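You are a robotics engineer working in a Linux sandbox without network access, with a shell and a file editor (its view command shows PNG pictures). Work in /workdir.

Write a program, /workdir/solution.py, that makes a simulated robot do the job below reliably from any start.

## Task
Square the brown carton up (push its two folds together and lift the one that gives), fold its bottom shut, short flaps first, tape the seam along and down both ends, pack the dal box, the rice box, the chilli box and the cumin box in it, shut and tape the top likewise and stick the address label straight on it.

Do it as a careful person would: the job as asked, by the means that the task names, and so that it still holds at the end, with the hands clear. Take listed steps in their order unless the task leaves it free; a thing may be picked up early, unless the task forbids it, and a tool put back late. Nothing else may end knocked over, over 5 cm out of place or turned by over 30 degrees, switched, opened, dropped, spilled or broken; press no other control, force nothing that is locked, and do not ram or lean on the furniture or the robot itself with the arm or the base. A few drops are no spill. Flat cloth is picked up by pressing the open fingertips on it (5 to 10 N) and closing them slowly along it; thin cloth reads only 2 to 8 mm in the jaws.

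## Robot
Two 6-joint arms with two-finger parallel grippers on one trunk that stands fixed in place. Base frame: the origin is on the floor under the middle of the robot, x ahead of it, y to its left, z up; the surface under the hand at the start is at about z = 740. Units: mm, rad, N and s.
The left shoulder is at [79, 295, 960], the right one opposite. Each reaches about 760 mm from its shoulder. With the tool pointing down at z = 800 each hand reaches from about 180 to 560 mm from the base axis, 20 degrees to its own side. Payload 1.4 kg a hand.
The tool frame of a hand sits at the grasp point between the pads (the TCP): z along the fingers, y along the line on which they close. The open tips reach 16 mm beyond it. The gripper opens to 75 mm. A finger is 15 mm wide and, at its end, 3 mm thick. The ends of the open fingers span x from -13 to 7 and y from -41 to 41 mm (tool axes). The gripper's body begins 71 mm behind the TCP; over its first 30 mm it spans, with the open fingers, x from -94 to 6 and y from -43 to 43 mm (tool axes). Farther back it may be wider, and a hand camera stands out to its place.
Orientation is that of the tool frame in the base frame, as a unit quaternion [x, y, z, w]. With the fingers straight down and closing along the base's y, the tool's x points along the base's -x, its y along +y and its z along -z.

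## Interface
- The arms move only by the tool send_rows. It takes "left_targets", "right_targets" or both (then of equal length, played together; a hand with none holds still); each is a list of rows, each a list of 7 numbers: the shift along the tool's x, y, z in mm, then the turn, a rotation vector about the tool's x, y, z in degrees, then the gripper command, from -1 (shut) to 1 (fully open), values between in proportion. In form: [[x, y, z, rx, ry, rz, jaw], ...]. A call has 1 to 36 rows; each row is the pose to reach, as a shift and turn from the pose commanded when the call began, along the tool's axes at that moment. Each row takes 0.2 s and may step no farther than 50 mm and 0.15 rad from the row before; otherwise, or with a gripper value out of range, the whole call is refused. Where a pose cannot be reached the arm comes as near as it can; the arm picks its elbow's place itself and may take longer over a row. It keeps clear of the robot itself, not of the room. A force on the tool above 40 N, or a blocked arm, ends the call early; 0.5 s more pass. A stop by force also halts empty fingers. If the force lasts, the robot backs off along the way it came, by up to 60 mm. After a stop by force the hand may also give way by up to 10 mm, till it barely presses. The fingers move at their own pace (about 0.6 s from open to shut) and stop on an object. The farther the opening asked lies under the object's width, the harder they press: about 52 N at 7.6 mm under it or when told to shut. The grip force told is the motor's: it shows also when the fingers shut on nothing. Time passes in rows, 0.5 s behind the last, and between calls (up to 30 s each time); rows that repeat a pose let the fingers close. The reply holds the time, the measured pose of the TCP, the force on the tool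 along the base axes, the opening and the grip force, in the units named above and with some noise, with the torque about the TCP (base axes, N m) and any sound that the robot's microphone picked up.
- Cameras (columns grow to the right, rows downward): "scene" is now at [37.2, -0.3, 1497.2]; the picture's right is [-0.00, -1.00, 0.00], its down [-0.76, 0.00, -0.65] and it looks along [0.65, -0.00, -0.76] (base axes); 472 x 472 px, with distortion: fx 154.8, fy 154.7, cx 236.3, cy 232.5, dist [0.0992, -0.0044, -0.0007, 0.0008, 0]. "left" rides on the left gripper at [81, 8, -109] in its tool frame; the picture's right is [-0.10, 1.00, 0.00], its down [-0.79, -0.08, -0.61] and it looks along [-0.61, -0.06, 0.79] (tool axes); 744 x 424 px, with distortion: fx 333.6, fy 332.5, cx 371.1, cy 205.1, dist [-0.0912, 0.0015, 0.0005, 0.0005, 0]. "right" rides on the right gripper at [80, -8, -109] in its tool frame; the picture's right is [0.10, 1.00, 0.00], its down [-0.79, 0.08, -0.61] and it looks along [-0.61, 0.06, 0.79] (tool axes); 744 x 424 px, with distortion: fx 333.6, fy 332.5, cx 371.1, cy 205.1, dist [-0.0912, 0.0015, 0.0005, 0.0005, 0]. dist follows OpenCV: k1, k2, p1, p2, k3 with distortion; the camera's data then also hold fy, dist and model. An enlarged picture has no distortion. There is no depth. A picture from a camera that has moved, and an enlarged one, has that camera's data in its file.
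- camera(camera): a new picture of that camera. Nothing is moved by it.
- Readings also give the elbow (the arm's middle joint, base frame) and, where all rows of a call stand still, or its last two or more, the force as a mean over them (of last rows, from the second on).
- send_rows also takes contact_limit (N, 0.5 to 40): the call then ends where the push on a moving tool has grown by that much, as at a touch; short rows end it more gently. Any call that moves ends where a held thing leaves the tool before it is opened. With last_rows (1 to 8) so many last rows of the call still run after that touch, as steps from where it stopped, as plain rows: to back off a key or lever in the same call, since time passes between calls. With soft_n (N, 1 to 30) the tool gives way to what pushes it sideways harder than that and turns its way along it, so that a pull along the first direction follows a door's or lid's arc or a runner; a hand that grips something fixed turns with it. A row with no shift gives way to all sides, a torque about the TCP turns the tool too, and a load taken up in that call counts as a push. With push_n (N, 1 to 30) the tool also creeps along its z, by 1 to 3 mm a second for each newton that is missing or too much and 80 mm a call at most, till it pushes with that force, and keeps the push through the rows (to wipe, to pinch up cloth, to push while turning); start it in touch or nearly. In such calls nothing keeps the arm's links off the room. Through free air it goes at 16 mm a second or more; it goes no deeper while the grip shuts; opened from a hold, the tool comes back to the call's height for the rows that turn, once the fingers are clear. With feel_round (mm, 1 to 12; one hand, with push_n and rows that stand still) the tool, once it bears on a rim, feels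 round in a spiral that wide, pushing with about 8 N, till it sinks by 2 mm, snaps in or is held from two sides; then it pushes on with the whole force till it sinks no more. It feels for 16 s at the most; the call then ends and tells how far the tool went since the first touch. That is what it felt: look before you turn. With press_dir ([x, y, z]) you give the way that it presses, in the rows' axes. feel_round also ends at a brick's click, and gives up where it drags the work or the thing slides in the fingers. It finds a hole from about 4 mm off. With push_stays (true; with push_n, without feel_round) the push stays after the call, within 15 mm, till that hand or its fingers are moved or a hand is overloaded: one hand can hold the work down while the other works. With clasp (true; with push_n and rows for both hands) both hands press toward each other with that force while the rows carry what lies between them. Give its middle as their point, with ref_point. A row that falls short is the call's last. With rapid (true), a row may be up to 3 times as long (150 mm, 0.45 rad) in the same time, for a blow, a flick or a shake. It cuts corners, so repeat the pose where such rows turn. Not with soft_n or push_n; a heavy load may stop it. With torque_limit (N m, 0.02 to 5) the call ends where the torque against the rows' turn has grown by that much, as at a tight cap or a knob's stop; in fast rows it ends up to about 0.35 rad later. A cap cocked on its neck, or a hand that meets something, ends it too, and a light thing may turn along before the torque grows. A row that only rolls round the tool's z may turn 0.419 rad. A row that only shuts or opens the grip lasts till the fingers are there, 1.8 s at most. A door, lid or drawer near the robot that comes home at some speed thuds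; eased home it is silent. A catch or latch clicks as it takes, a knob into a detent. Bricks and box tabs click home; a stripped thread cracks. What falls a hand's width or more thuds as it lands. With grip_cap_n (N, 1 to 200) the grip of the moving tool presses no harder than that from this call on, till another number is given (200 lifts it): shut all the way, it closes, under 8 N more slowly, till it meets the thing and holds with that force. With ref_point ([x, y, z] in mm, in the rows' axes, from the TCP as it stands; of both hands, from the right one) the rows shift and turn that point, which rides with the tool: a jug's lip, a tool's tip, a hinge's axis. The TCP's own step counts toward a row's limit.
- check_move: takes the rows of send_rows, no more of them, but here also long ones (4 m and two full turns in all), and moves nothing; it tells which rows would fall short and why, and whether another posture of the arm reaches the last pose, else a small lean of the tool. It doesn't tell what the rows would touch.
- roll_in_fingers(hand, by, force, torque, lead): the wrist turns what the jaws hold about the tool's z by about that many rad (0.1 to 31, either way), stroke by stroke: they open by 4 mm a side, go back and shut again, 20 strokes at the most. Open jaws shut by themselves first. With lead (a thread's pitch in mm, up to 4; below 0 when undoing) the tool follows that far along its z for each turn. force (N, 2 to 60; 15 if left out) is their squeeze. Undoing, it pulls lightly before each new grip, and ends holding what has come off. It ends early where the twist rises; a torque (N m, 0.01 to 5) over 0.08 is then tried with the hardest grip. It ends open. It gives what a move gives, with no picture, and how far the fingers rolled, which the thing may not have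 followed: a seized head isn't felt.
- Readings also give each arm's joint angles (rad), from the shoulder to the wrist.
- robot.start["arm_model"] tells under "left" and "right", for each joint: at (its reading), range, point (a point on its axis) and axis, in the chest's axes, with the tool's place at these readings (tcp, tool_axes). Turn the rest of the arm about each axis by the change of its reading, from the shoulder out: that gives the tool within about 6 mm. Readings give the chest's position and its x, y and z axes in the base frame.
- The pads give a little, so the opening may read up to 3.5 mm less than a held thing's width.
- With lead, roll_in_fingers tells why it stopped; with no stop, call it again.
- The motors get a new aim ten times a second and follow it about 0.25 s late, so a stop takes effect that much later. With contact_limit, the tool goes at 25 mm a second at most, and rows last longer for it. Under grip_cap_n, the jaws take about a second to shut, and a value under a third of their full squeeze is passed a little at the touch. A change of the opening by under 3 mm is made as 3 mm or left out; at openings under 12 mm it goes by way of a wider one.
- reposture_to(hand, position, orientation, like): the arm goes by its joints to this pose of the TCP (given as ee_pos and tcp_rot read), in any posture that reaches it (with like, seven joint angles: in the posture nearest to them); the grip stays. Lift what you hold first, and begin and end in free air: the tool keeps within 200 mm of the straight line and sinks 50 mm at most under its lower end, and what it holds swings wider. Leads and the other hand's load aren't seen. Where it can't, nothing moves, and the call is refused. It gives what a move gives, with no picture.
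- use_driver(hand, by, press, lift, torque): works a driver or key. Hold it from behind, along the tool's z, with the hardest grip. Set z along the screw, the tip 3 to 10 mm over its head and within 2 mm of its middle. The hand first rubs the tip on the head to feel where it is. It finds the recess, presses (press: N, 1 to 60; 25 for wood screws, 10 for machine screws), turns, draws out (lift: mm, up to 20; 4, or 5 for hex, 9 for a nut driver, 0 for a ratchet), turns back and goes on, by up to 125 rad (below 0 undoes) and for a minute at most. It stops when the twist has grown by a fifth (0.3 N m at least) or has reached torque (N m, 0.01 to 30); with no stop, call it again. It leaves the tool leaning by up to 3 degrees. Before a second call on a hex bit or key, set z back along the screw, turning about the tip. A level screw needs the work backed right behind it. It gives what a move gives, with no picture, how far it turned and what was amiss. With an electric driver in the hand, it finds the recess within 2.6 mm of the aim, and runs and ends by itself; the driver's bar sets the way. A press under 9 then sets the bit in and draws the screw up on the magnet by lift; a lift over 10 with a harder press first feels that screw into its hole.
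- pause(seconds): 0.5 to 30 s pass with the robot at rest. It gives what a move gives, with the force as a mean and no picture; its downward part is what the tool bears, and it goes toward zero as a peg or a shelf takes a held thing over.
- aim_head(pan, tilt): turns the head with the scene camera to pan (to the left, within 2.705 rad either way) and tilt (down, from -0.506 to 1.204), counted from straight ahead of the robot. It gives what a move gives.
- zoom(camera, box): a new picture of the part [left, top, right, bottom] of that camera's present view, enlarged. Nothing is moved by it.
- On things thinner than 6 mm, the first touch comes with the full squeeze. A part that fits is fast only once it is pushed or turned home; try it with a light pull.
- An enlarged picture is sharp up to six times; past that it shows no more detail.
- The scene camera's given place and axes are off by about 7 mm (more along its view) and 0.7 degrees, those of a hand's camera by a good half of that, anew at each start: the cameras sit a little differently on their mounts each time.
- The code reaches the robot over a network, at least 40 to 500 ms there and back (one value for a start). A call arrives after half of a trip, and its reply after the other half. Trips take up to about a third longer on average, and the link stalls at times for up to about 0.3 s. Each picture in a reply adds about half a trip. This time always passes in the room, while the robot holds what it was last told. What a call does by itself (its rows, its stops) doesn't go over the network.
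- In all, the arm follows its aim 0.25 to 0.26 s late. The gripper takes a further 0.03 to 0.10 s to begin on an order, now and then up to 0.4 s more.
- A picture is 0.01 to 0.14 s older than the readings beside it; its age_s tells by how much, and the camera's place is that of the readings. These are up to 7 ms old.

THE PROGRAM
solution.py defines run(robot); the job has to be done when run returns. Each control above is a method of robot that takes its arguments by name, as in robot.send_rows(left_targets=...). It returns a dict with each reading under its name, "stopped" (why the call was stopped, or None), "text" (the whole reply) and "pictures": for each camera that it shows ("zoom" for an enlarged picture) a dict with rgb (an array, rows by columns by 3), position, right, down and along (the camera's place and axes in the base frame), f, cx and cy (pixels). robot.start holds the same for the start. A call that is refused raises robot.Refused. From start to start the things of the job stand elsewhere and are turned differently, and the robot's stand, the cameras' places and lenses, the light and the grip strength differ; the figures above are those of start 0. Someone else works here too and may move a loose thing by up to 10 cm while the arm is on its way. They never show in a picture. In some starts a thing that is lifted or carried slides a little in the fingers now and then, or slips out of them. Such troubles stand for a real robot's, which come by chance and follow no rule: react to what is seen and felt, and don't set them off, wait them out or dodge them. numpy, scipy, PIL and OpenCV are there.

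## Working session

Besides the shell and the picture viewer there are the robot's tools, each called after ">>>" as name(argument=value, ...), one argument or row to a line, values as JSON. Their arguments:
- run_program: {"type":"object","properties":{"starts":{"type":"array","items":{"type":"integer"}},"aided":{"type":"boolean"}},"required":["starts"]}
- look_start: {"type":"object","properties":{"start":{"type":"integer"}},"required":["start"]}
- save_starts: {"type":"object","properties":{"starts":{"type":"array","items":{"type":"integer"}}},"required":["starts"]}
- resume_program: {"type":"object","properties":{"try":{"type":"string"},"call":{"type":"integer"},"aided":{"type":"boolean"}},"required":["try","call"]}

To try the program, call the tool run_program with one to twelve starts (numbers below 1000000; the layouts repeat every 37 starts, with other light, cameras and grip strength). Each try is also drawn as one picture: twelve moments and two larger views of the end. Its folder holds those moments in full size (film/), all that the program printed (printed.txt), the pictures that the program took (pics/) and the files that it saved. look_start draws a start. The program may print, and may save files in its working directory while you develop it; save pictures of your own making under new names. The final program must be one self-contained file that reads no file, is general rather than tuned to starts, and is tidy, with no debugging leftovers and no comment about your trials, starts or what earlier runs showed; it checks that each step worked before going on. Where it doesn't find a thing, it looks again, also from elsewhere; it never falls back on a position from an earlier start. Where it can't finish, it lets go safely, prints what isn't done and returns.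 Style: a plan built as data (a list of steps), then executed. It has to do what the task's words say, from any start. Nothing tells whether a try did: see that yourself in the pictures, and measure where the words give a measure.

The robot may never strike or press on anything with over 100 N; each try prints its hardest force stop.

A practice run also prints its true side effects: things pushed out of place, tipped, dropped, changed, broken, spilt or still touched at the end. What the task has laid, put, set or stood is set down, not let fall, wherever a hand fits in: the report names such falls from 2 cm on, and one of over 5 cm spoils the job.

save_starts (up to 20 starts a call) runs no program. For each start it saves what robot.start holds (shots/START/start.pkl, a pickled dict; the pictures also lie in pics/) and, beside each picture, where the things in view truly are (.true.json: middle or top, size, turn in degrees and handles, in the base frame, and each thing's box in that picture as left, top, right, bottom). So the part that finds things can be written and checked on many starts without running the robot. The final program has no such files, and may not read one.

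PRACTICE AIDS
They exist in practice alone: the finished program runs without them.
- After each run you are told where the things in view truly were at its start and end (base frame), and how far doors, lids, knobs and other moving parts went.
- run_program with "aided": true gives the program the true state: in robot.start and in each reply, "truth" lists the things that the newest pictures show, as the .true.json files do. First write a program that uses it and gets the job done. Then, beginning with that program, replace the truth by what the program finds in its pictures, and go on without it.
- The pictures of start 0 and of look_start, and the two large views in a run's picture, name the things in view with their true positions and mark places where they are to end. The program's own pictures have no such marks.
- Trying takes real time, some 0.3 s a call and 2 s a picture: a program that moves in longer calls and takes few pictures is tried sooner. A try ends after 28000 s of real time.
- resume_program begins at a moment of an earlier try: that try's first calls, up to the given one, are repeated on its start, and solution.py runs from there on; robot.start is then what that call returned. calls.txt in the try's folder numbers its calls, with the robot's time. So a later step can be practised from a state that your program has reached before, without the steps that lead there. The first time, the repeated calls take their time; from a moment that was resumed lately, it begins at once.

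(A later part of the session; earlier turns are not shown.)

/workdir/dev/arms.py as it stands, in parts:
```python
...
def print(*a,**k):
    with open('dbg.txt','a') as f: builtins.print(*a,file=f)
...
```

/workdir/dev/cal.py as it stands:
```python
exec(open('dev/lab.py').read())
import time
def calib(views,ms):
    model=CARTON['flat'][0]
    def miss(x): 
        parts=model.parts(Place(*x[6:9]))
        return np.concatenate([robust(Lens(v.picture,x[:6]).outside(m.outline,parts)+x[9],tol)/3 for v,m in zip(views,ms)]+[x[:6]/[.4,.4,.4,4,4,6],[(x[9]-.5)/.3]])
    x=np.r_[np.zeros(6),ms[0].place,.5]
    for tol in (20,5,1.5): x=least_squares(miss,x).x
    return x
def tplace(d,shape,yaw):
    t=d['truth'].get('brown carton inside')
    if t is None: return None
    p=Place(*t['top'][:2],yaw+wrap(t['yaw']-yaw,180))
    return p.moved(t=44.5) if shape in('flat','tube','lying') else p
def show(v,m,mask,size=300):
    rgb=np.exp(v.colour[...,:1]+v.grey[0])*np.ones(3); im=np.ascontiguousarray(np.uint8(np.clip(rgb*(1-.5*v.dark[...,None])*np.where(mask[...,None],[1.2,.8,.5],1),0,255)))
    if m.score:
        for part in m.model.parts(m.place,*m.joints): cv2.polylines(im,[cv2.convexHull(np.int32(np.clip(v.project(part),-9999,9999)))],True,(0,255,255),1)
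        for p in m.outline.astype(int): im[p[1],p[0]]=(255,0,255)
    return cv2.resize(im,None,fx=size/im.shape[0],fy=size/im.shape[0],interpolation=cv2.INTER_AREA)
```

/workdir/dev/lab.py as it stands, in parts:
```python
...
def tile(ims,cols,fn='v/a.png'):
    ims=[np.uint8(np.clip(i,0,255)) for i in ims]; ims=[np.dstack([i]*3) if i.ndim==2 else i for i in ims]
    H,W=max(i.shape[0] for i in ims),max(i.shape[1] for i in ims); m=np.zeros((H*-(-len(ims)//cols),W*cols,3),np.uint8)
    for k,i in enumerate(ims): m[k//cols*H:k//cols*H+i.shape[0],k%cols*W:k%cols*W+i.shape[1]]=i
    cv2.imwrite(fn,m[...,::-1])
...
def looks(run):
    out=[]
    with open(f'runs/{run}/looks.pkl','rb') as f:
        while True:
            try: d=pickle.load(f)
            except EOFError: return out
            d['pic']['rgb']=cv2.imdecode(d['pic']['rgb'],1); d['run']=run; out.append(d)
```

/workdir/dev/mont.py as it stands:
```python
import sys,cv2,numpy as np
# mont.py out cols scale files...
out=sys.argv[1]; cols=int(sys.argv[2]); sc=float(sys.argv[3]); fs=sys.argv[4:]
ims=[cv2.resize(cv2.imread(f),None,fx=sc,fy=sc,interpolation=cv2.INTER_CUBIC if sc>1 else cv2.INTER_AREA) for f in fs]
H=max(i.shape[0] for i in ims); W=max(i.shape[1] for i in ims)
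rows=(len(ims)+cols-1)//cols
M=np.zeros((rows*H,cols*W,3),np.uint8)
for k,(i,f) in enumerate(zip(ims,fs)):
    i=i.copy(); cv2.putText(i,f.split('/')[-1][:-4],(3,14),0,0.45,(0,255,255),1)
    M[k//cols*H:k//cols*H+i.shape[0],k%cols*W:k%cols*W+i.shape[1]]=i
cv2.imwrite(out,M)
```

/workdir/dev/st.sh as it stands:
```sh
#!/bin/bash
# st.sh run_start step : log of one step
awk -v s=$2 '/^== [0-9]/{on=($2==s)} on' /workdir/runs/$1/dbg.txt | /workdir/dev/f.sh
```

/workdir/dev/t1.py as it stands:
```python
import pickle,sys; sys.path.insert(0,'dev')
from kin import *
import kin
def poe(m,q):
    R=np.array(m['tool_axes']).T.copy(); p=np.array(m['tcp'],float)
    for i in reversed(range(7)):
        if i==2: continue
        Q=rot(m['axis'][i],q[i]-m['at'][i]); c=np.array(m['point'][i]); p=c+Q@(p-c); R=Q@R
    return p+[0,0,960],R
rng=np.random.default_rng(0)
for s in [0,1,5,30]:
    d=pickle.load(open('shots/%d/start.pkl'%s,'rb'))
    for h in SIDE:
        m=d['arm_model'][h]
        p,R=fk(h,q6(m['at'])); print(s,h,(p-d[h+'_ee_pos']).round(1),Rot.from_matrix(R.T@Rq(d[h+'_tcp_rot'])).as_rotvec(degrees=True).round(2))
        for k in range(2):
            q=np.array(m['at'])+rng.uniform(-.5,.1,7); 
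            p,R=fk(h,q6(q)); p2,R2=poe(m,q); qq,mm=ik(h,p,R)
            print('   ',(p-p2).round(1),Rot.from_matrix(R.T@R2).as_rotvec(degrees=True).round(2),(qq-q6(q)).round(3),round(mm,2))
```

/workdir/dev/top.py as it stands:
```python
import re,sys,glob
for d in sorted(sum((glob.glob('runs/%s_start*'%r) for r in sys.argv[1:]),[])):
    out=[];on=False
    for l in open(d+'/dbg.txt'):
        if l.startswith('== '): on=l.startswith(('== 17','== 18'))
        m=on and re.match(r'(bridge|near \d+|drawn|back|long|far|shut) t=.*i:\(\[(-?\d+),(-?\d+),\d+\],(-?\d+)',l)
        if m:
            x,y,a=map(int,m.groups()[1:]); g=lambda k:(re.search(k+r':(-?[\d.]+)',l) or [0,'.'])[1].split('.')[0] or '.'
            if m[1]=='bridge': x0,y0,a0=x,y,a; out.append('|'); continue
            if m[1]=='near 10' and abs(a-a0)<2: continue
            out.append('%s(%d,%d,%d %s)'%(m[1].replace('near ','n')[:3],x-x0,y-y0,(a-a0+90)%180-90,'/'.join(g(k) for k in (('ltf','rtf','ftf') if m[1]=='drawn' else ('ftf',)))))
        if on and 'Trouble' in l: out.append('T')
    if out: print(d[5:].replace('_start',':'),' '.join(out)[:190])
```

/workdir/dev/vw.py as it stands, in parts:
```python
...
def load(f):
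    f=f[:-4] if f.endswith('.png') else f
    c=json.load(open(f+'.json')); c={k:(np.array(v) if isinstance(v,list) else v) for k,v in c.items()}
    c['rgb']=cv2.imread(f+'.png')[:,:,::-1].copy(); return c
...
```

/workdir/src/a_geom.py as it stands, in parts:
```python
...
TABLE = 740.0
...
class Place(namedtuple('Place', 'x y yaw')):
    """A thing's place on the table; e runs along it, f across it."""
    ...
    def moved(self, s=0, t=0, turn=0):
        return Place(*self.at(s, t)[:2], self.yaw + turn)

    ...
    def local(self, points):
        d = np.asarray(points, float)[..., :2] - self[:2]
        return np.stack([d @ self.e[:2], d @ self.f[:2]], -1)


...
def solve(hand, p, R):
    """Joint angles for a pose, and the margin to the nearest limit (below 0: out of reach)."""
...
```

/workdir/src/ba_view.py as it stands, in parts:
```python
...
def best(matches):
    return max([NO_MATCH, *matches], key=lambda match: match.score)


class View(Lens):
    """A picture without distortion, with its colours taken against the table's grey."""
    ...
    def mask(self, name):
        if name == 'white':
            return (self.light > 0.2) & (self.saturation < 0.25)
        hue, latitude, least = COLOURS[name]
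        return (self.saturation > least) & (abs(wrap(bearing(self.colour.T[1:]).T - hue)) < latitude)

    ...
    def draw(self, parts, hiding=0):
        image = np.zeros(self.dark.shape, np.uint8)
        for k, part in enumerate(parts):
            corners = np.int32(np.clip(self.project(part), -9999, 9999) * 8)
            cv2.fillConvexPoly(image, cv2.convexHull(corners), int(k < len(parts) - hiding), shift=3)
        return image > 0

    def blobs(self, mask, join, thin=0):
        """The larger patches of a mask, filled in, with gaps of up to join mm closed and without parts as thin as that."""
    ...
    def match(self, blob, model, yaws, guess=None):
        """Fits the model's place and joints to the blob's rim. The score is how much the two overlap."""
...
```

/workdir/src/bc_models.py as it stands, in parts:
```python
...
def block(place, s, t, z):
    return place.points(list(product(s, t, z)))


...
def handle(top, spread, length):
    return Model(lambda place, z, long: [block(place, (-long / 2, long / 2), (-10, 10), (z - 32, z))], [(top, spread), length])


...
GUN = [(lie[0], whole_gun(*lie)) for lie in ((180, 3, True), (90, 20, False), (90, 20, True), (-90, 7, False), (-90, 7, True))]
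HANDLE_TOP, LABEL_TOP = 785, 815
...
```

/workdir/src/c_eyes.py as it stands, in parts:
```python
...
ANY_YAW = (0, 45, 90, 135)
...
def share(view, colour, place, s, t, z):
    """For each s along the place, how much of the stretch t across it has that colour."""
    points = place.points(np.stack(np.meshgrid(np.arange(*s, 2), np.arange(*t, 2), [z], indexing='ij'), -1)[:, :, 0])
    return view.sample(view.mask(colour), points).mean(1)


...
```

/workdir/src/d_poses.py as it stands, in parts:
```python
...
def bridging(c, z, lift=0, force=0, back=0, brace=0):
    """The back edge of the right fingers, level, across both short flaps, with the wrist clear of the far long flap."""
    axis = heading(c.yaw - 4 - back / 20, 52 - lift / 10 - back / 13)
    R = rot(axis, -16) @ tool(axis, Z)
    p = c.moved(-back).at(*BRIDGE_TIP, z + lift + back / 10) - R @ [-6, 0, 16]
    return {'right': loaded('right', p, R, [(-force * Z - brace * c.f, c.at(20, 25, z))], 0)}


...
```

```bash
cd /workdir && cat dev/s2.sh dev/pz.py dev/dbg.py dev/real.py dev/full.py | head -170; dev/s2.sh 109_start48 15 2500
```

```text
#!/bin/bash
# s2.sh run_start step [maxchars]: compact log
W=${W:-200} /workdir/dev/st.sh $1 $2 | grep -v "^ *!! re\|^ *feel\|?eye tape" | sed -E 's/ F\[[^]]*\] g[0-9]+//g; s/ tip//g; s/; the commanded.*//; s/\(the readings.*//; s/,748\]/]/; s/a move ended early: //; s/approached as far as the arm can//; s/STOP pic [0-9]+ //' | grep -v "^ *## [0-9]* stopped" | tr '\n' ';' | cut -c1-${3:-2600}; echo
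# pz.py RUN_startN t1 t2 .. : zoom/hand pictures nearest those times -> v/a.png
import sys,glob,subprocess,re
d='runs/'+sys.argv[1]
calls=[l.split() for l in open(d+'/calls.txt') if re.match(r'\d+ ',l)]
ts=[float(c[1]) for c in calls if c[3] in('zoom','camera')]
fs=sorted(glob.glob(d+'/pics/*.png'),key=lambda f:int(f.split('/')[-1].split('_')[0]))
fs=fs[len(fs)-len(ts):]
out=[fs[min(range(len(ts)),key=lambda i:abs(ts[i]-float(t)))] for t in sys.argv[2:]]
print(len(ts),len(fs),out)
subprocess.run(['python3','dev/mont.py','v/a.png',str(len(out)),'0.75',*out])
# ======== development hooks
import os, pickle, glob, builtins, traceback
np.set_printoptions(suppress=True, linewidth=200)
def log(*a):
    with open('dbg.txt', 'a') as f: builtins.print(*a, file=f)
def T(rig, name):
    for t in rig.state.get('truth', []):
        if t['name'] == name: return t
def cstate(rig):
    o = {}
    for t in rig.state.get('truth', []):
        n = t['name']
        if n.startswith('brown'):
            n = ''.join(w[0] for w in n.split()[2:]) or 'C'
            o[n] = t['now'] if 'now' in t else (t.get('centre', t.get('top')), t.get('yaw'), t.get('tilt'))
    return ' '.join('%s:%s' % (k, str(o[k]).replace('.0', '').replace(' ', '')) for k in (('i',) if 'i' in o else ('C',)) + ('lw','lbf','rbf','fbf','bbf','ltf','rtf','ftf','btf') if k in o and (k in 'iC' or min(abs(o[k]), abs(o[k] - 90)) > 2.2))
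def rep(rig, tag='', hands=HANDS):
    o = []
    for h in hands:
        p, R = rig.pose(h)
        if np.linalg.norm(p - REST[h].p) < 30: continue
        o.append('%s tip%s e%s F%s g%.0f' % (h[0], rig.tip(h).round().astype(int), (p - rig.aim[h].p).round().astype(int), np.round(rig.state[h + '_contact_force']).astype(int), rig.gap(h)))
    log('%s t=%.0f' % (tag, rig.state['time']), ' | '.join(o), cstate(rig))
_send, _call = Rig.send, Rig.call
def send(self, rows, options):
    for h in rows[0]:
        ms = [solve(h, *r[h][:2]) for r in rows]; k = int(np.argmin([m[1] for m in ms]))
        if ms[k][1] < 0.3: log('  !! reach', h, k, len(rows), rows[k][h].p.round(), ms[k][0].round(), round(ms[k][1], 1), [f.name + ':%d' % f.lineno for f in traceback.extract_stack()[-5:-2]])
    try: _send(self, rows, options)
    finally: save_state(self)
def call(self, name, **a):
    if name == 'reposture_to': log('  !! resync', a['hand'], (self.pose(a['hand'])[0] - REST[a['hand']].p).round())
    r = _call(self, name, **a); NCALL[0] += 1
    extra = [l for l in r['text'].split('\n') if l and not l.startswith(('time','left_','right_','chest','head pan','left joints','right joints','stops so far'))]
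    if name in ('send_rows', 'pause') and (extra or r['stopped']): log('  ##', round(r['time']), ' '.join(extra)[:330 if 'reach' in r['text'] else 70])
    return r
Rig.send, Rig.call = send, call
JOB = [None]; NCALL = [0]
def key(s): return np.r_[s['left_ee_pos'], s['right_ee_pos']]
def save_state(rig):
    d = {k: v for k, v in vars(JOB[0]).items() if k not in ('rig', 'eyes', 'loads')}; E = JOB[0].eyes
    if JOB[0].spot is not None and not os.path.exists('rooms.pkl'): pickle.dump((E.edges.free, E.fixed.free, E.wide), open('rooms.pkl', 'wb'))
    e = {k: v for k, v in vars(E).items() if k not in ('rig', 'edges', 'fixed', 'wide') and not k.startswith('_')}
    with open('state2.pkl', 'ab') as f: pickle.dump((rig.state['time'], key(rig.state), pack(rig.aim), pack(d), pack(e)), f)
def pack(v):
    if isinstance(v, (Place, Goal, Box)): return ('@', type(v).__name__, tuple(v))
    if isinstance(v, dict): return {k: pack(x) for k, x in v.items()}
    if isinstance(v, list): return [pack(x) for x in v]
    return v
def unpack(v):
    if isinstance(v, tuple) and len(v) == 3 and isinstance(v[0], str) and v[0] == '@': return globals()[v[1]](*v[2])
    if isinstance(v, dict): return {k: unpack(x) for k, x in v.items()}
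    if isinstance(v, list): return [unpack(x) for x in v]
    return v
def states(fn):
    with open(fn, 'rb') as f:
        while True:
            try: yield pickle.load(f)
            except EOFError: return
HOME = None
def restore(job):
    JOB[0] = job; s = job.rig.state; best = None
    if s['time'] == 0: return
    mine = '*_start' + (re.findall(r'start(\d+)', os.getcwd()) or ['*'])[0]; cands = []; log('cwd', os.getcwd())
    for fn in glob.glob('/workdir/runs/%s/state2.pkl' % mine):
        cands += [(abs(s['time'] - e[0]) / 30 + np.abs(e[1] - key(s)).max() + 5 * (not e[3].get('done')) + 99 * (np.abs(np.subtract(e[3]['gun_home'][2][:2], HOME)).max() > 25 if HOME and e[3].get('gun_home') else 0), fn, e) for e in states(fn) if abs(s['time'] - e[0]) < 40]
    if cands: _, src, best = min(cands, key=lambda c: c[0])
    if best:
        job.rig.aim = unpack(best[2]); vars(job).update(unpack(best[3])); vars(job.eyes).update(unpack(best[4]))
        E = job.eyes; E.edges, E.fixed = Room.__new__(Room), Room.__new__(Room); E.edges.free, E.fixed.free, E.wide = pickle.load(open(src.replace('state2', 'rooms'), 'rb'))
    log('restored', best and best[0], s['time'])

def guarded(f):
    def run(robot):
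        try: f(robot)
        except Exception: log(traceback.format_exc()[-200:].replace('\n', ' '))
        try: robot.camera(camera='scene')
        except Exception: pass
    return run
def record(rig, name, info):
    pic = dict(list(rig.state['pictures'].values())[0]); pic['rgb'] = cv2.imencode('.png', pic['rgb'])[1]; E = JOB[0].eyes
    with open('looks.pkl', 'ab') as f: pickle.dump(dict(name=name, info=info, pic=pic, truth={t['name']: t for t in rig.state.get('truth', [])}, time=rig.state['time'], poses={h: rig.pose(h) for h in HANDS}, fix=E.fix, grey=E.grey), f)
def truth_place(rig, what, yaw, shape=None):
    t = T(rig, {'carton': 'brown carton inside', 'tape gun': 'red tape gun', 'label': 'address label'}.get(what, what))
    if t is None: return None
    if what == 'carton':
        p = Place(*t['top'][:2], yaw + wrap(t['yaw'] - yaw, 180)); return p.moved(t=44.5) if shape == 'lying' else p
    if what == 'tape gun': return Place(*t['centre'][:2], yaw + wrap(t['yaw'] - yaw)).moved(*((-55, 17) if t['tilt'] < 90 else (-62, -17)))
    return Place(*t['centre'][:2], yaw + wrap(t['yaw'] + 90 * (what == 'label') - yaw, 180))
def compare(rig, what, place, note, shape=None, tol=7):
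    tol += 8 * what.endswith('box')
    tp = place and truth_place(rig, what, place.yaw, shape); e = np.r_[tp.local(place.at()), place.yaw - tp.yaw].round() if tp else None
    with open('err.txt', 'a') as f: builtins.print(round(rig.state['time']), what, shape, note, place and np.round(place), e, file=f)
    if place is None or tp and (np.abs(e) > [tol, tol, 3]).any(): log('   ?eye', what, shape, note, place and np.round(place), 'err', e)
def patch_eyes():
    find, cm, bb, gb, cal, srch = Eyes.find, Eyes.carton, Eyes.box_below, Eyes.gun_below, Eyes.calibrate, Eyes.searches
    def f(self, what, finder, guess, *a):
        m = find(self, what, finder, guess, *a); shape = getattr(self, '_shape', None) if what == 'carton' else None
        record(self.rig, what, ('scene', guess and tuple(guess), shape))
        if self.fix.any(): compare(self.rig, what, m.place, '%.2f %s' % (m.score, m.joints[1:] if isinstance(m.joints, Box) else np.round(m.joints)), shape)
        if guess and m.place.distance(guess) > 30: log('   moved', what, np.round(guess), np.round(m.place))
        return m
    def c(self, guess, shape): self._shape = shape; return cm(self, guess, shape)
    def b(self, name, guess):
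        p = bb(self, name, guess); record(self.rig, name + ' box', ('left', tuple(guess), None)); compare(self.rig, name + ' box', p[0], 'hand %s' % str(p[1] and p[1][1:]), tol=14); return p
    def g(self, guess, spread):
        p = gb(self, guess, spread); record(self.rig, 'tape gun', ('right', tuple(guess), None)); compare(self.rig, 'tape gun', p, 'hand%d rise %d' % (spread, self.gun_rise), tol=14 + spread); return p
    def k(self): cal(self); log('   fix', self.fix.round(2))
    def s(self, z, hand):
        for n, v in enumerate(srch(self, z, hand)):
            if n or JOB[0].spot: log('   search', n, z, hand)
            yield v
    Eyes.find, Eyes.carton, Eyes.box_below, Eyes.gun_below, Eyes.calibrate, Eyes.searches = f, c, b, g, k, s
patch_eyes()
def gun_true(rig):
    t = T(rig, 'red tape gun')
    if t is None or 'handles' not in t: return None
    p, R = rig.pose('right'); F = JOB[0].eyes.gun_face; u0, w0 = R[:, 0], -F * R[:, 2]; G0 = np.column_stack([u0, np.cross(u0, w0), w0]); c = np.array(t['centre'], float)
    def f(x):
        G = Rotation.from_rotvec(x).as_matrix() @ G0
        return np.r_[G @ [-93.5, 17, 0] - (t['handles'][0] - c), 1.5 * (np.degrees(np.arccos(G[2, 2])) - t['tilt']), (G[:2, 0] @ [-sin(t['yaw']), cos(t['yaw'])]) * 90, x * 2]
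    G = Rotation.from_rotvec(least_squares(f, np.zeros(3)).x).as_matrix() @ G0
    return c + G @ [141, 50, 0], p + R @ ROLLER[F]
def grep(job, tag, pic=False):
    rig = job.rig
    if pic and PICS: job.eyes.zoom(job.carton.at(0, 0, 870), 260)
    rep(rig, tag)
    if 10 < rig.gap('right') < 35 and rig.pose('right')[0][2] > 900:
        g = gun_true(rig)
        if g: log('      roller true', truec(job).local(g[0]).round(), round(g[0][2]), 'err', (g[0] - g[1]).round())
def truec(job): return truth_place(job.rig, 'carton', job.carton.yaw) or job.carton
PICS = True

_send2 = Rig.send
def send2(self, rows, options):
    try: _send2(self, rows, options)
    except Slipped: raise
    except Trouble:
        job = JOB[0]
        if job.carton:
            job.eyes.zoom(job.carton.at(0, 0, 900), 300); grep(job, 'STOP pic %d goal %s' % (NCALL[0], {h[0]: g.p.round().astype(int).tolist() for h, g in rows[-1].items()}))
        raise
Rig.send = send2

_follow = Eyes.follow
def follow(self, guess, shape):
    p = _follow(self, guess, shape); record(self.rig, 'carton', ('scene', tuple(guess), shape)); compare(self.rig, 'carton', p, 'follow' + ' KEPT' * (p is guess), shape)
    if p is guess: log('   follow kept the guess')
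    return p
Eyes.follow = follow
print = lambda *a: log('>>', *a)
def run(robot):
    job = Job(robot); restore(job); first = getattr(job, 'step', 0) + (0 if not hasattr(job, 'done') else job.done)
    if 'FIRSTSTEP'.isdigit(): first = int('FIRSTSTEP')
    for k, (what, step, *args) in list(enumerate(PLAN))[first:LAST if LAST > 0 else first - LAST]:
        job.step, job.done = k, 0
        log('==', k, what, 'call', NCALL[0], 't=%.0f' % job.rig.state['time'])
== 15 pack the chilli box call 425 t=1065;half t=1104 l[448 -41 814] e[0 -1 4] i:([417,19],85) ftf:3.5;in t=1106 l[458 -42 772] e[0 -1 3] i:([417,19],85);
```

```bash
cd /workdir && ls runs/109_start48 | head -20; grep -n "chilli" runs/109_start48/dbg.txt | head; grep chilli runs/109_start48/err.txt; grep -n "^==" runs/109_start48/dbg.txt | sed -n 14,20p; python3 - <<'E'
import pickle
exec(open('dev/cal.py').read())
L=looks('109_start48')
last=None
for l in L:
    t=l['truth'].get('chilli box')
    s=t and (t['centre'],t['yaw'],t['tilt'])
    if s!=last: print(round(l['time']),l['name'],s); last=s
E
```

```text
calls.txt
dbg.txt
err.txt
film
film.png
looks.pkl
pics
printed.txt
rooms.pkl
solution.py
state2.pkl
8:   moved chilli box [507. 317. 104.] [432. 298. 102.]
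138:== 15 pack the chilli box call 425 t=1065
20 chilli box None 0.96 (85, 45, 60) [508. 320. 106.] [3. 4. 0.]
64 chilli box None 0.96 (85, 45, 60) [508. 320. 106.] [3. 4. 0.]
73 chilli box None hand (85, 45, 60) [507. 317. 104.] [ 0.  2. -2.]
92 chilli box None 0.93 (85, 45, 60) [432. 298. 102.] [ -5. -10.  -0.]
92 chilli box None 0.92 (85, 45, 60) [431. 306. 102.] [  3. -10.  -0.]
103 chilli box None hand (85, 60, 45) [443. 300. 100.] [-5.  1. -2.]
1065 chilli box None 0.95 (85, 45, 60) [353. 466. -46.] [-0.  8. -1.]
1065 chilli box None 0.95 (85, 45, 60) [353. 466. -46.] [-0.  8. -1.]
1073 chilli box None hand (85, 60, 45) [357. 495. -42.] [-18. -15.   3.]
117:== 12 turn the carton over call 354 t=885
121:== 13 pack the dal box call 370 t=934
130:== 14 pack the rice box call 398 t=998
138:== 15 pack the chilli box call 425 t=1065
141:== 16 pack the cumin box call 443 t=1118
145:== 17 fold the short flaps of the top call 460 t=1162
153:== 18 fold the long flaps of the top call 481 t=1257
6 carton ([505.0, 316.0, 770.0], -74.0, 0)
92 chilli box ([441.0, 305.0, 762.0], -78.0, 90)
124 carton ([359.0, 472.0, 762.0], -45.0, 90)
1086 carton ([352.0, 472.0, 762.0], -46.0, 90)
```

```bash
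cd /workdir && sed -n 428,442p runs/109_start48/calls.txt | cut -c1-150; python3 dev/pz.py 109_start48 1065 1073 1086; dev/s2.sh 109_start44 3 1500; dev/s2.sh 109_start44 2 1500; grep -n "gun" runs/109_start44/err.txt | tail -5
```

```text
428 1067.1 s zoom
429 1072.8 s send_rows
430 1073.0 s camera
431 1076.0 s send_rows
432 1082.7 s send_rows
433 1086.0 s send_rows
434 1086.2 s zoom
435 1094.9 s send_rows
436 1099.0 s send_rows
437 1101.1 s send_rows
438 1103.7 s send_rows
439 1106.2 s send_rows
440 1108.0 s send_rows
441 1111.1 s send_rows
442 1117.2 s send_rows
150 150 ['runs/109_start48/pics/478_zoom.png', 'runs/109_start48/pics/483_left.png', 'runs/109_start48/pics/487_zoom.png']
== 3 lay the tape gun ready call 115 t=230; ## 249 heard: thud stopped in row 16 (right hand): the held thing left the to; moved tape gun [376 -529 15] [294 -441 293]; search 0 775 right; search 1 775 right; search 2 775 right; search 3 775 right;>> Trouble: cannot find the tape gun; search 0 775 right; search 1 775 right; search 2 775 right; search 3 775 right;>> Trouble: cannot find the tape gun; search 0 775 right; search 1 775 right; search 2 775 right; search 3 775 right;>> Trouble: cannot find the tape gun;== GAVE UP;

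== 2 square the carton up call 94 t=161;raised -1 t=161 i:([411,-1,828],-85);p32 15 t=196 l[447 160 741] e[14 35 -12] | r[457 -220 830] e[13 -39 -10] i:([401,41,828],-89) lw:31.2;bent t=221 l[442 302 894] e[-1 0 -6] | r[450 28 870] e[6 9 25] i:([411,24,828],-90) lw:135;raised 93 t=228 i:([412,30,828],-90);

17:161 tape gun None 0.93 0 [ 387. -523.   12.] [ 1.  2. -0.]
21:230 tape gun None 0.94 0 [ 387. -523.   12.] [ 1.  2. -0.]
22:235 tape gun None hand12 rise 0 [ 376. -529.   15.] [-11.   4.   3.]
23:238 tape gun None hand4 rise 0 [ 376. -529.   15.] [-11.   5.   3.]
24:254 tape gun None 0.61 -90 [ 294. -441.  293.] [-34.  14.  -0.]
```

View /workdir/v/a.png

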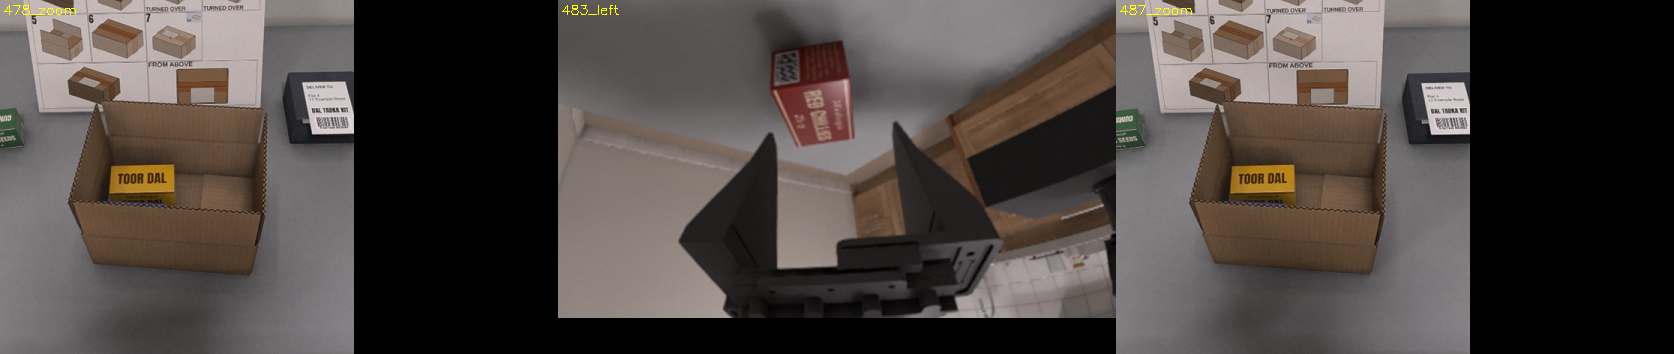

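```bash
cd /workdir && grep -n "zoom\|camera" runs/109_start44/calls.txt | sed -n '/ 25[0-9]\.\| 26[0-9]\.\| 27[0-9]\./p' | head -12; python3 dev/pz.py 109_start44 254 268 300; cat /tmp/t1.py | head -30
```

```text
129:129 254.5 s zoom
130:130 255.6 s zoom
135:135 266.9 s zoom
136:136 267.9 s zoom
137:137 268.2 s zoom
138:138 268.5 s zoom
140:140 271.4 s camera
141:141 271.7 s zoom
142:142 272.1 s zoom
143:143 272.4 s zoom
145:145 274.3 s camera
147:147 277.3 s camera
111 111 ['runs/109_start44/pics/157_zoom.png', 'runs/109_start44/pics/165_zoom.png', 'runs/109_start44/pics/195_scene.png']
exec(open('dev/cal.py').read())
import json
from PIL import Image
L=looks('104_start25'); l=[l for l in L if l['time']>400 and l.get('fix') is not None][-1]
def pic(n):
    d=json.load(open('runs/104_start25/pics/%s.json'%n)); d={k:(np.array(v) if isinstance(v,list) else v) for k,v in d.items()}
    d['rgb']=np.array(Image.open('runs/104_start25/pics/%s.png'%n).convert('RGB')); return d
print(json.load(open('runs/104_start25/pics/400_zoom.json')).keys())
ims=[]
for n in ('399_zoom','400_zoom','412_zoom'):
    v=View(pic(n),l['fix'],l['grey'])
    for blob in v.blobs(v.mask('red'),4):
        m = best(v.match(blob, handle(HANDLE_TOP, 1, length), ANY_YAW) for length in ((115, 15), (65, 10)))
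        print(n,blob.sum(),round(m.score,2),m.score and np.round(m.place),m.score and np.round(m.joints))
        if m.score:
          for turn in (0,180):
            end=m.place.moved(turn=turn).moved(-m.joints[1]/2)
            whole = v.draw([block(end, (-20, 320), (-90, 90), (TABLE, 840))]) & (v.mask('orange') | v.mask('red'))
            o=share(v,'orange',end,(140,260),(-80,80),780).mean()
            print('  ',round(o,2),round(share(v,'red',end,(182,212),(-42,-12),797).mean(),2))
            if o>.07:
              for roll,mod in GUN:
                f=v.match(ndimage.binary_closing(whole, iterations=2), mod, [end.yaw]); print('     ',roll,round(f.score,2),f.score and np.round(f.place))
                if n=='400_zoom': ims.append(show(v,f,whole,380))
tile(ims[:3],3)
```

View /workdir/v/a.png

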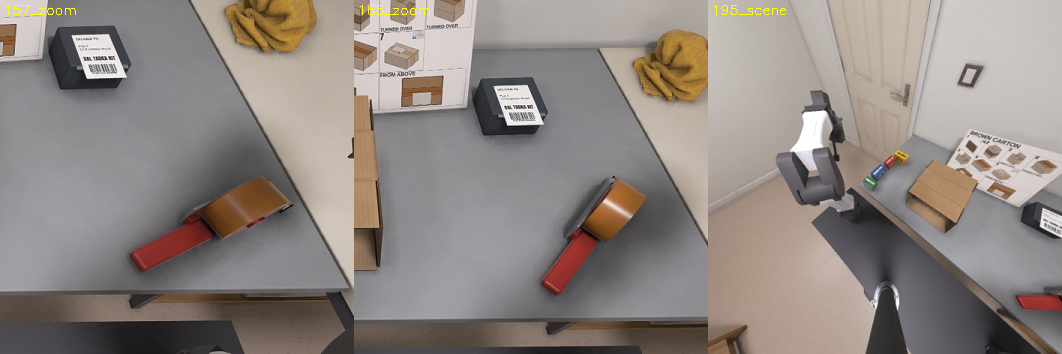

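```bash
cd /workdir && cat > /tmp/t2.py <<'E'
exec(open('dev/cal.py').read())
import json
from PIL import Image
R='109_start44'
L=looks(R); l=[l for l in L if l['time']>250 and l.get('fix') is not None][-1]
print(l['truth']['red tape gun'])
def pic(n):
    d=json.load(open('runs/%s/pics/%s.json'%(R,n))); d={k:(np.array(v) if isinstance(v,list) else v) for k,v in d.items()}
    d['rgb']=np.array(Image.open('runs/%s/pics/%s.png'%(R,n)).convert('RGB')); return d
ims=[]
for n in ('157_zoom','165_zoom'):
    v=View(pic(n),l['fix'],l['grey'])
    for blob in v.blobs(v.mask('red'),4):
        m = best(v.match(blob, handle(HANDLE_TOP, 1, length), ANY_YAW) for length in ((115, 15), (65, 10)))
        print(n,blob.sum(),round(m.score,2),m.score and np.round(m.place),m.score and np.round(m.joints))
        if m.score:
          for turn in (0,180):
            end=m.place.moved(turn=turn).moved(-m.joints[1]/2)
            whole = v.draw([block(end, (-20, 320), (-90, 90), (TABLE, 840))]) & (v.mask('orange') | v.mask('red'))
            o=share(v,'orange',end,(140,260),(-80,80),780).mean()
            if o>.07:
              fs=[]
              for roll,mod in GUN:
                f=v.match(ndimage.binary_closing(whole, iterations=2), mod, [end.yaw]); print('     ',roll,round(f.score,2),f.score and np.round(f.place)); fs.append(f)
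              ims.append(show(v,best(fs),whole,380))
tile(ims[:3],3)
E
python3 /tmp/t2.py; cat src/ba_view.py | sed -n 60,135p
```

```text
{'name': 'red tape gun', 'centre': [329.0, -530.0, 786.0], 'size': [307.0, 125.0, 58.0], 'yaw': -67.0, 'tilt': 90, 'foot_top_z': [706.0, 865.0], 'handles': [[294.0, -446.0, 758.0]]}
157_zoom 3586 0.7 [ 296. -447.  108.] [786. 127.]
      180 0.04 [ 315. -423.  288.]
      90 0.43 [ 279. -409.  292.]
      90 0.44 [ 279. -409.  294.]
      -90 0.75 [ 306. -467.  293.]
      -90 0.47 [ 286. -421.  291.]
157_zoom 135 0 0 0
165_zoom 2810 0.74 [ 326. -430.  141.] [785. 130.]
      180 0.23 [ 331. -446.  313.]
      90 0.5 [ 297. -399.  312.]
      90 0.49 [ 296. -398.  314.]
      -90 0.53 [ 313. -421.  312.]
      -90 0.51 [ 313. -421.  311.]

class View(Lens):
    """A picture without distortion, with its colours taken against the table's grey."""

    def __init__(self, picture, fix=np.zeros(6), grey=None):
        super().__init__(picture, fix)
        self.picture, rgb = picture, np.ascontiguousarray(picture['rgb'])
        if 'dist' in picture:
            matrix = np.array([[self.f, 0, picture['cx']], [0, self.f, picture['cy']], [0, 0, 1]])
            rgb = cv2.undistort(rgb, matrix, np.array(picture['dist'], float))
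        colour = tint(cv2.GaussianBlur(rgb, (0, 0), 0.8))
        self.grey = self.usual(colour) if grey is None else grey
        self.colour = colour - self.grey
        self.light, self.saturation = self.colour[..., 0], np.hypot(self.colour[..., 1], self.colour[..., 2])
        self.dark = (self.light < -0.75) & (self.saturation < 0.25)

    @staticmethod
    def usual(colour):
        colour = colour.reshape(-1, 3)
        return np.median(colour[(np.hypot(colour[:, 1], colour[:, 2]) < 0.3) & (colour[:, 0] > 4.3)], 0)

    def mask(self, name):
        if name == 'white':
            return (self.light > 0.2) & (self.saturation < 0.25)
        hue, latitude, least = COLOURS[name]
        return (self.saturation > least) & (abs(wrap(bearing(self.colour.T[1:]).T - hue)) < latitude)

    def sample(self, image, points):
        """What an image that is in register with the picture shows at a grid of points."""
        return cv2.remap(np.float32(image), np.float32(self.project(points)), None, cv2.INTER_LINEAR)

    def draw(self, parts, hiding=0):
        image = np.zeros(self.dark.shape, np.uint8)
        for k, part in enumerate(parts):
            corners = np.int32(np.clip(self.project(part), -9999, 9999) * 8)
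            cv2.fillConvexPoly(image, cv2.convexHull(corners), int(k < len(parts) - hiding), shift=3)
        return image > 0

    def blobs(self, mask, join, thin=0):
        """The larger patches of a mask, filled in, with gaps of up to join mm closed and without parts as thin as that."""
        def disc(mm):
            return cv2.getStructuringElement(cv2.MORPH_ELLIPSE, (1 + 2 * max(1, round(mm * self.f / 2.4 / (self.position[2] - TABLE))),) * 2)

        mask = cv2.morphologyEx(np.uint8(mask), cv2.MORPH_OPEN, disc(thin))
        labels, _ = ndimage.label(ndimage.binary_fill_holes(cv2.morphologyEx(mask, cv2.MORPH_CLOSE, disc(join))))
        areas = np.bincount(labels.ravel())[1:]
        return [labels == 1 + k for k in np.argsort(-areas)[:8] if areas[k] > 60]

    def outline(self, blob):
        """Points on the rim of a blob, but not where the picture ends or the robot hides it."""
        unsure = ndimage.binary_dilation(ndimage.binary_opening(self.dark, iterations=4), iterations=4, border_value=1)
        pixels = np.argwhere(blob & ~ndimage.binary_erosion(blob) & ~unsure)[:, ::-1]
        return pixels[::1 + len(pixels) // 400].astype(float)

    def match(self, blob, model, yaws, guess=None):
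        """Fits the model's place and joints to the blob's rim. The score is how much the two overlap."""
        outline, (usual, spread) = self.outline(blob), np.reshape(model.joints, (-1, 2)).T
        parts = lambda x: model.parts(Place(*x[:3]), *x[3:])
        miss = lambda x, tolerance: np.r_[robust(self.outside(outline, parts(x)) + 0.5, tolerance), (x[3:] - usual) / spread]
        middle = parts([0, 0, 0, *usual])[0].mean(0)
        seen = self.ground(np.argwhere(blob).mean(0)[::-1], middle[2])
        starts = [[*Place(*seen[:2], yaw).moved(-middle[0], middle[1]), *usual] for yaw in yaws]
        if len(outline) < 20 or not 0.3 < blob.sum() / (1 + self.draw(parts(starts[0])).sum()) < 3:
            return NO_MATCH
        reach, starts = np.sqrt(blob.sum()) / 25, starts + ([[*guess, *usual]] if guess else [])
        x = min((least_squares(miss, x, args=(reach,), max_nfev=25) for x in starts), key=lambda fit: fit.cost).x
        for tolerance in (max(1.5, reach / 3), 1.5):
            x = least_squares(miss, x, args=(tolerance,), max_nfev=25).x
        drawn, plain = (self.draw(parts(x)[first:], model.hiding) for first in (0, model.faint))
        score = np.mean([(drawn & blob).sum() / (wanted & ~self.dark | blob).sum() for wanted in (drawn, plain)])
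        return Match(score, Place(*x[:3]), x[3:], model, outline)


def robust(miss, tolerance):
    """Residuals of which those far over the tolerance count for little."""
    return np.sign(miss) * np.sqrt(np.log1p((miss / tolerance) ** 2))
```

View /workdir/v/a.png

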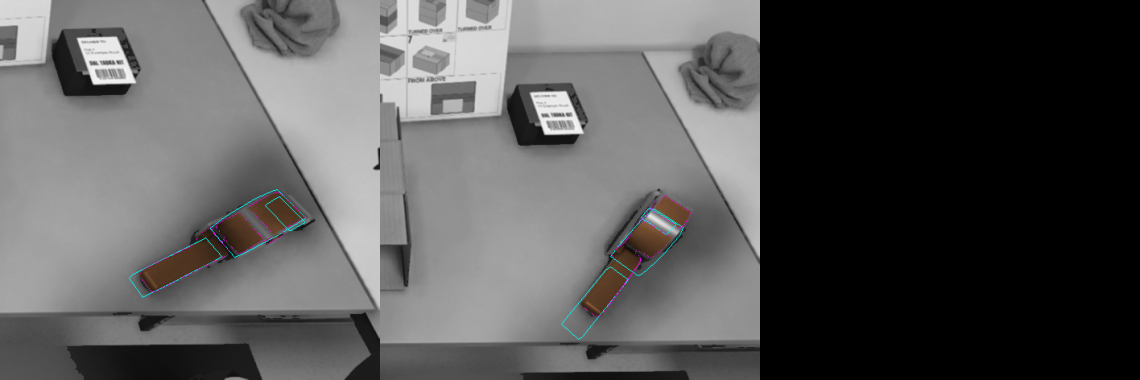

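```bash
cd /workdir && python3 dev/top.py 109 | cut -c1-230; python3 - <<'E'
exec(open('dev/cal.py').read())
c=Place(420,0,90)
g=bridging(c,845,-8)['right']
for x,y,z in [(6,43,-71),(6,-43,-71),(-94,43,-71),(-94,-43,-71),(6,43,-101),(6,-43,-101),(-94,43,-101),(-94,-43,-101),(-6,0,16),(-94,0,-71),(80,-8,-109),(0,0,-180)]:
    p=g.p+g.R@[x,y,z]; print((x,y,z),c.local(p).round(),round(p[2]-845))
print(solve('right',g.p,g.R))
E
```

```text
109:46 | n55(0,0,0 47) dra(1,-1,0 85/86/35) lon(-1,0,0 .) far(-1,1,0 48) shu(-1,1,0 .)
109:47 | n55(1,0,0 46) dra(11,-15,-7 84/84/26) lon(14,-2,-4 .) far(19,0,-1 49) shu(18,0,-1 .)
109:48 | n10(16,-9,18 -6) T | n55(0,0,0 45) dra(22,-7,-6 80/./25) T | n55(0,0,0 45) dra(20,-7,-5 80/./27) T
109:49 | n55(0,0,0 45) dra(9,-9,-4 87/82/28) lon(11,-1,-2 .) far(12,3,1 51) shu(12,3,1 64)
109:50 | n55(0,0,0 48) dra(1,0,0 85/87/38) lon(2,3,0 .) far(7,5,3 49) shu(7,5,3 84)
109:51 | n55(0,0,0 48) dra(0,0,0 86/85/36) lon(-1,5,1 .) far(-1,6,2 48) shu(-1,6,1 .)
109:52 | n55(0,0,0 47) dra(9,-13,-4 86/82/26) lon(13,-8,-1 .) far(14,-5,1 48) shu(12,-6,0 .)
109:75 | n55(0,0,0 44) dra(10,-10,-3 87/81/27) T | n55(0,0,0 50) dra(10,-75,-10 ./80/27) T | n55(4,-2,0 45) dra(13,-20,-5 ././29) lon(25,23,1 28) T
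109:79 | n55(0,1,0 44) dra(2,-3,-1 86/84/32) lon(1,8,2 .) far(3,9,3 43) shu(-1,8,1 .)
109:99 | n55(0,0,0 51) dra(1,-1,0 ./83/35) lon(2,4,2 .) far(6,6,4 48) shu(6,6,4 .)
(6, 43, -71) [37. 58.] 75
(6, -43, -71) [ 24. -26.] 61
(-94, 43, -71) [-41.  80.] 17
(-94, -43, -71) [-54.  -4.] 3
(6, 43, -101) [19. 56.] 99
(6, -43, -101) [  6. -27.] 85
(-94, 43, -101) [-59.  78.] 41
(-94, -43, -101) [-72.  -5.] 27
(-6, 0, 16) [74. 22.] -8
(-94, 0, -71) [-47.  38.] 10
(80, -8, -109) [ 65. -10.] 140
(0, 0, -180) [-40.  12.] 152
(array([ 31.46,  42.97,  90.56,  22.7 ,  60.5 , 115.8 ]), np.float64(2.1685716965171906))
```

```bash
cd /workdir && grep -n "^near\|^drawn\|^bridge\|^slid" runs/109_start48/dbg.txt | cut -c1-210; t=$(grep "^near 55" runs/109_start46/dbg.txt | head -1 | sed 's/.*t=\([0-9]*\).*/\1/'); t2=$(grep "^near 10" runs/109_start48/dbg.txt | head -1 | sed 's/.*t=\([0-9]*\).*/\1/'); python3 dev/pz.py 109_start46 $t | tail -1; cp v/a.png v/b.png;  python3 dev/pz.py 109_start48 $((t2-8)) $t2 | tail -1; python3 dev/mont.py v/a.png 2 1.3 v/b.png v/a.png
```

```text
151:slid t=1245 l tip[405  87 842] e[ 13 -16  24] F[-1 -2  5] g0 | r tip[438 100 855] e[ 2 -1  4] F[-1 -2  0] g0 i:([422,33,748],88,None) ltf:82.3 rtf:106.6 ftf:-6.6
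152:bridge t=1252 l tip[405  88 841] e[ 13 -16  24] F[-1 -2  5] g0 | r tip[433 100 820] e[ 52  52 100] F[ 0 -3 19] g0 i:([422,33,748],88,None) ltf:100.7 rtf:106.9 ftf:-6.6
154:near 10 t=1266 l tip[366  83 918] e[-2  4 -7] F[-1  0 -1] g0 | r tip[428  94 819] e[ 64  46 101] F[ 2 -7 20] g0 i:([438,24,748],106,None) ltf:100.9 rtf:106.9 ftf:-6.4
163:slid t=1390 l tip[403  60 844] e[ 18 -19  30] F[ 0 -1  7] g0 | r tip[437  79 857] e[ 2 -2  4] F[ 0 -1  2] g0 i:([425,10,748],95,None) ltf:81.1 rtf:106.6 ftf:-8.9
164:bridge t=1396 l tip[403  60 843] e[ 18 -18  29] F[ 0 -2  5] g0 | r tip[431  78 819] e[46 45 91] F[-2 -3 19] g0 i:([425,10,748],95,None) ltf:101.2 rtf:107 ftf:-8.9
165:near 10 t=1409 l tip[333  31 900] e[-30 -18 -18] F[-8 -2  0] g0 | r tip[429  78 819] e[59 46 91] F[ 4 -2 18] g0 i:([425,10,748],95,None) ltf:102.5 rtf:106.8 ftf:13.9
166:near 55 t=1418 l tip[353  31 883] e[-30 -35  25] F[-18   6  21] g0 | r tip[429  77 818] e[62 46 91] F[ 5 -2 16] g0 i:([425,10,748],95,None) ltf:102.3 rtf:106.9 ftf:45.5
167:drawn t=1444 l tip[368  36 898] e[-11  -7  -1] F[-4 -1  1] g0 | r tip[ 457 -139  947] e[-1  0 -3] F[ 1 -1 -2] g0 i:([447,3,748],89,None) ltf:80.7 ftf:25.8
180:slid t=1582 l tip[408  61 844] e[ 18 -17  29] F[ 0 -2  6] g0 | r tip[441  78 857] e[ 2 -1  5] F[-1 -1  2] g0 i:([427,9,748],93,None) ltf:80.9 rtf:106.6 ftf:-4
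181:bridge t=1589 l tip[407  61 843] e[ 18 -17  29] F[-1 -1  5] g0 | r tip[435  77 820] e[47 46 92] F[ 1 -3 18] g0 i:([427,9,748],93,None) ltf:101.9 rtf:106.9 ftf:-4
182:near 10 t=1601 l tip[340  34 903] e[-27 -16 -17] F[-7 -1  0] g0 | r tip[433  76 819] e[60 46 92] F[ 2 -4 19] g0 i:([427,9,748],93,None) ltf:102.2 rtf:106.9 ftf:19.2
183:near 55 t=1608 l tip[358  32 885] e[-28 -33  26] F[-19   8  21] g0 | r tip[433  76 818] e[63 46 92] F[ 5 -2 17] g0 i:([427,9,748],93,None) ltf:102.2 rtf:106.9 ftf:45.5
184:drawn t=1635 l tip[370  32 899] e[-12  -9   0] F[-4 -1  2] g0 | r tip[ 457 -141  948] e[ 0  0 -3] F[ 1  1 -2] g0 i:([447,2,748],88,None) ltf:80.6 ftf:27.1
165 165 ['runs/109_start46/pics/499_zoom.png']
150 150 ['runs/109_start48/pics/538_zoom.png', 'runs/109_start48/pics/541_zoom.png']
```

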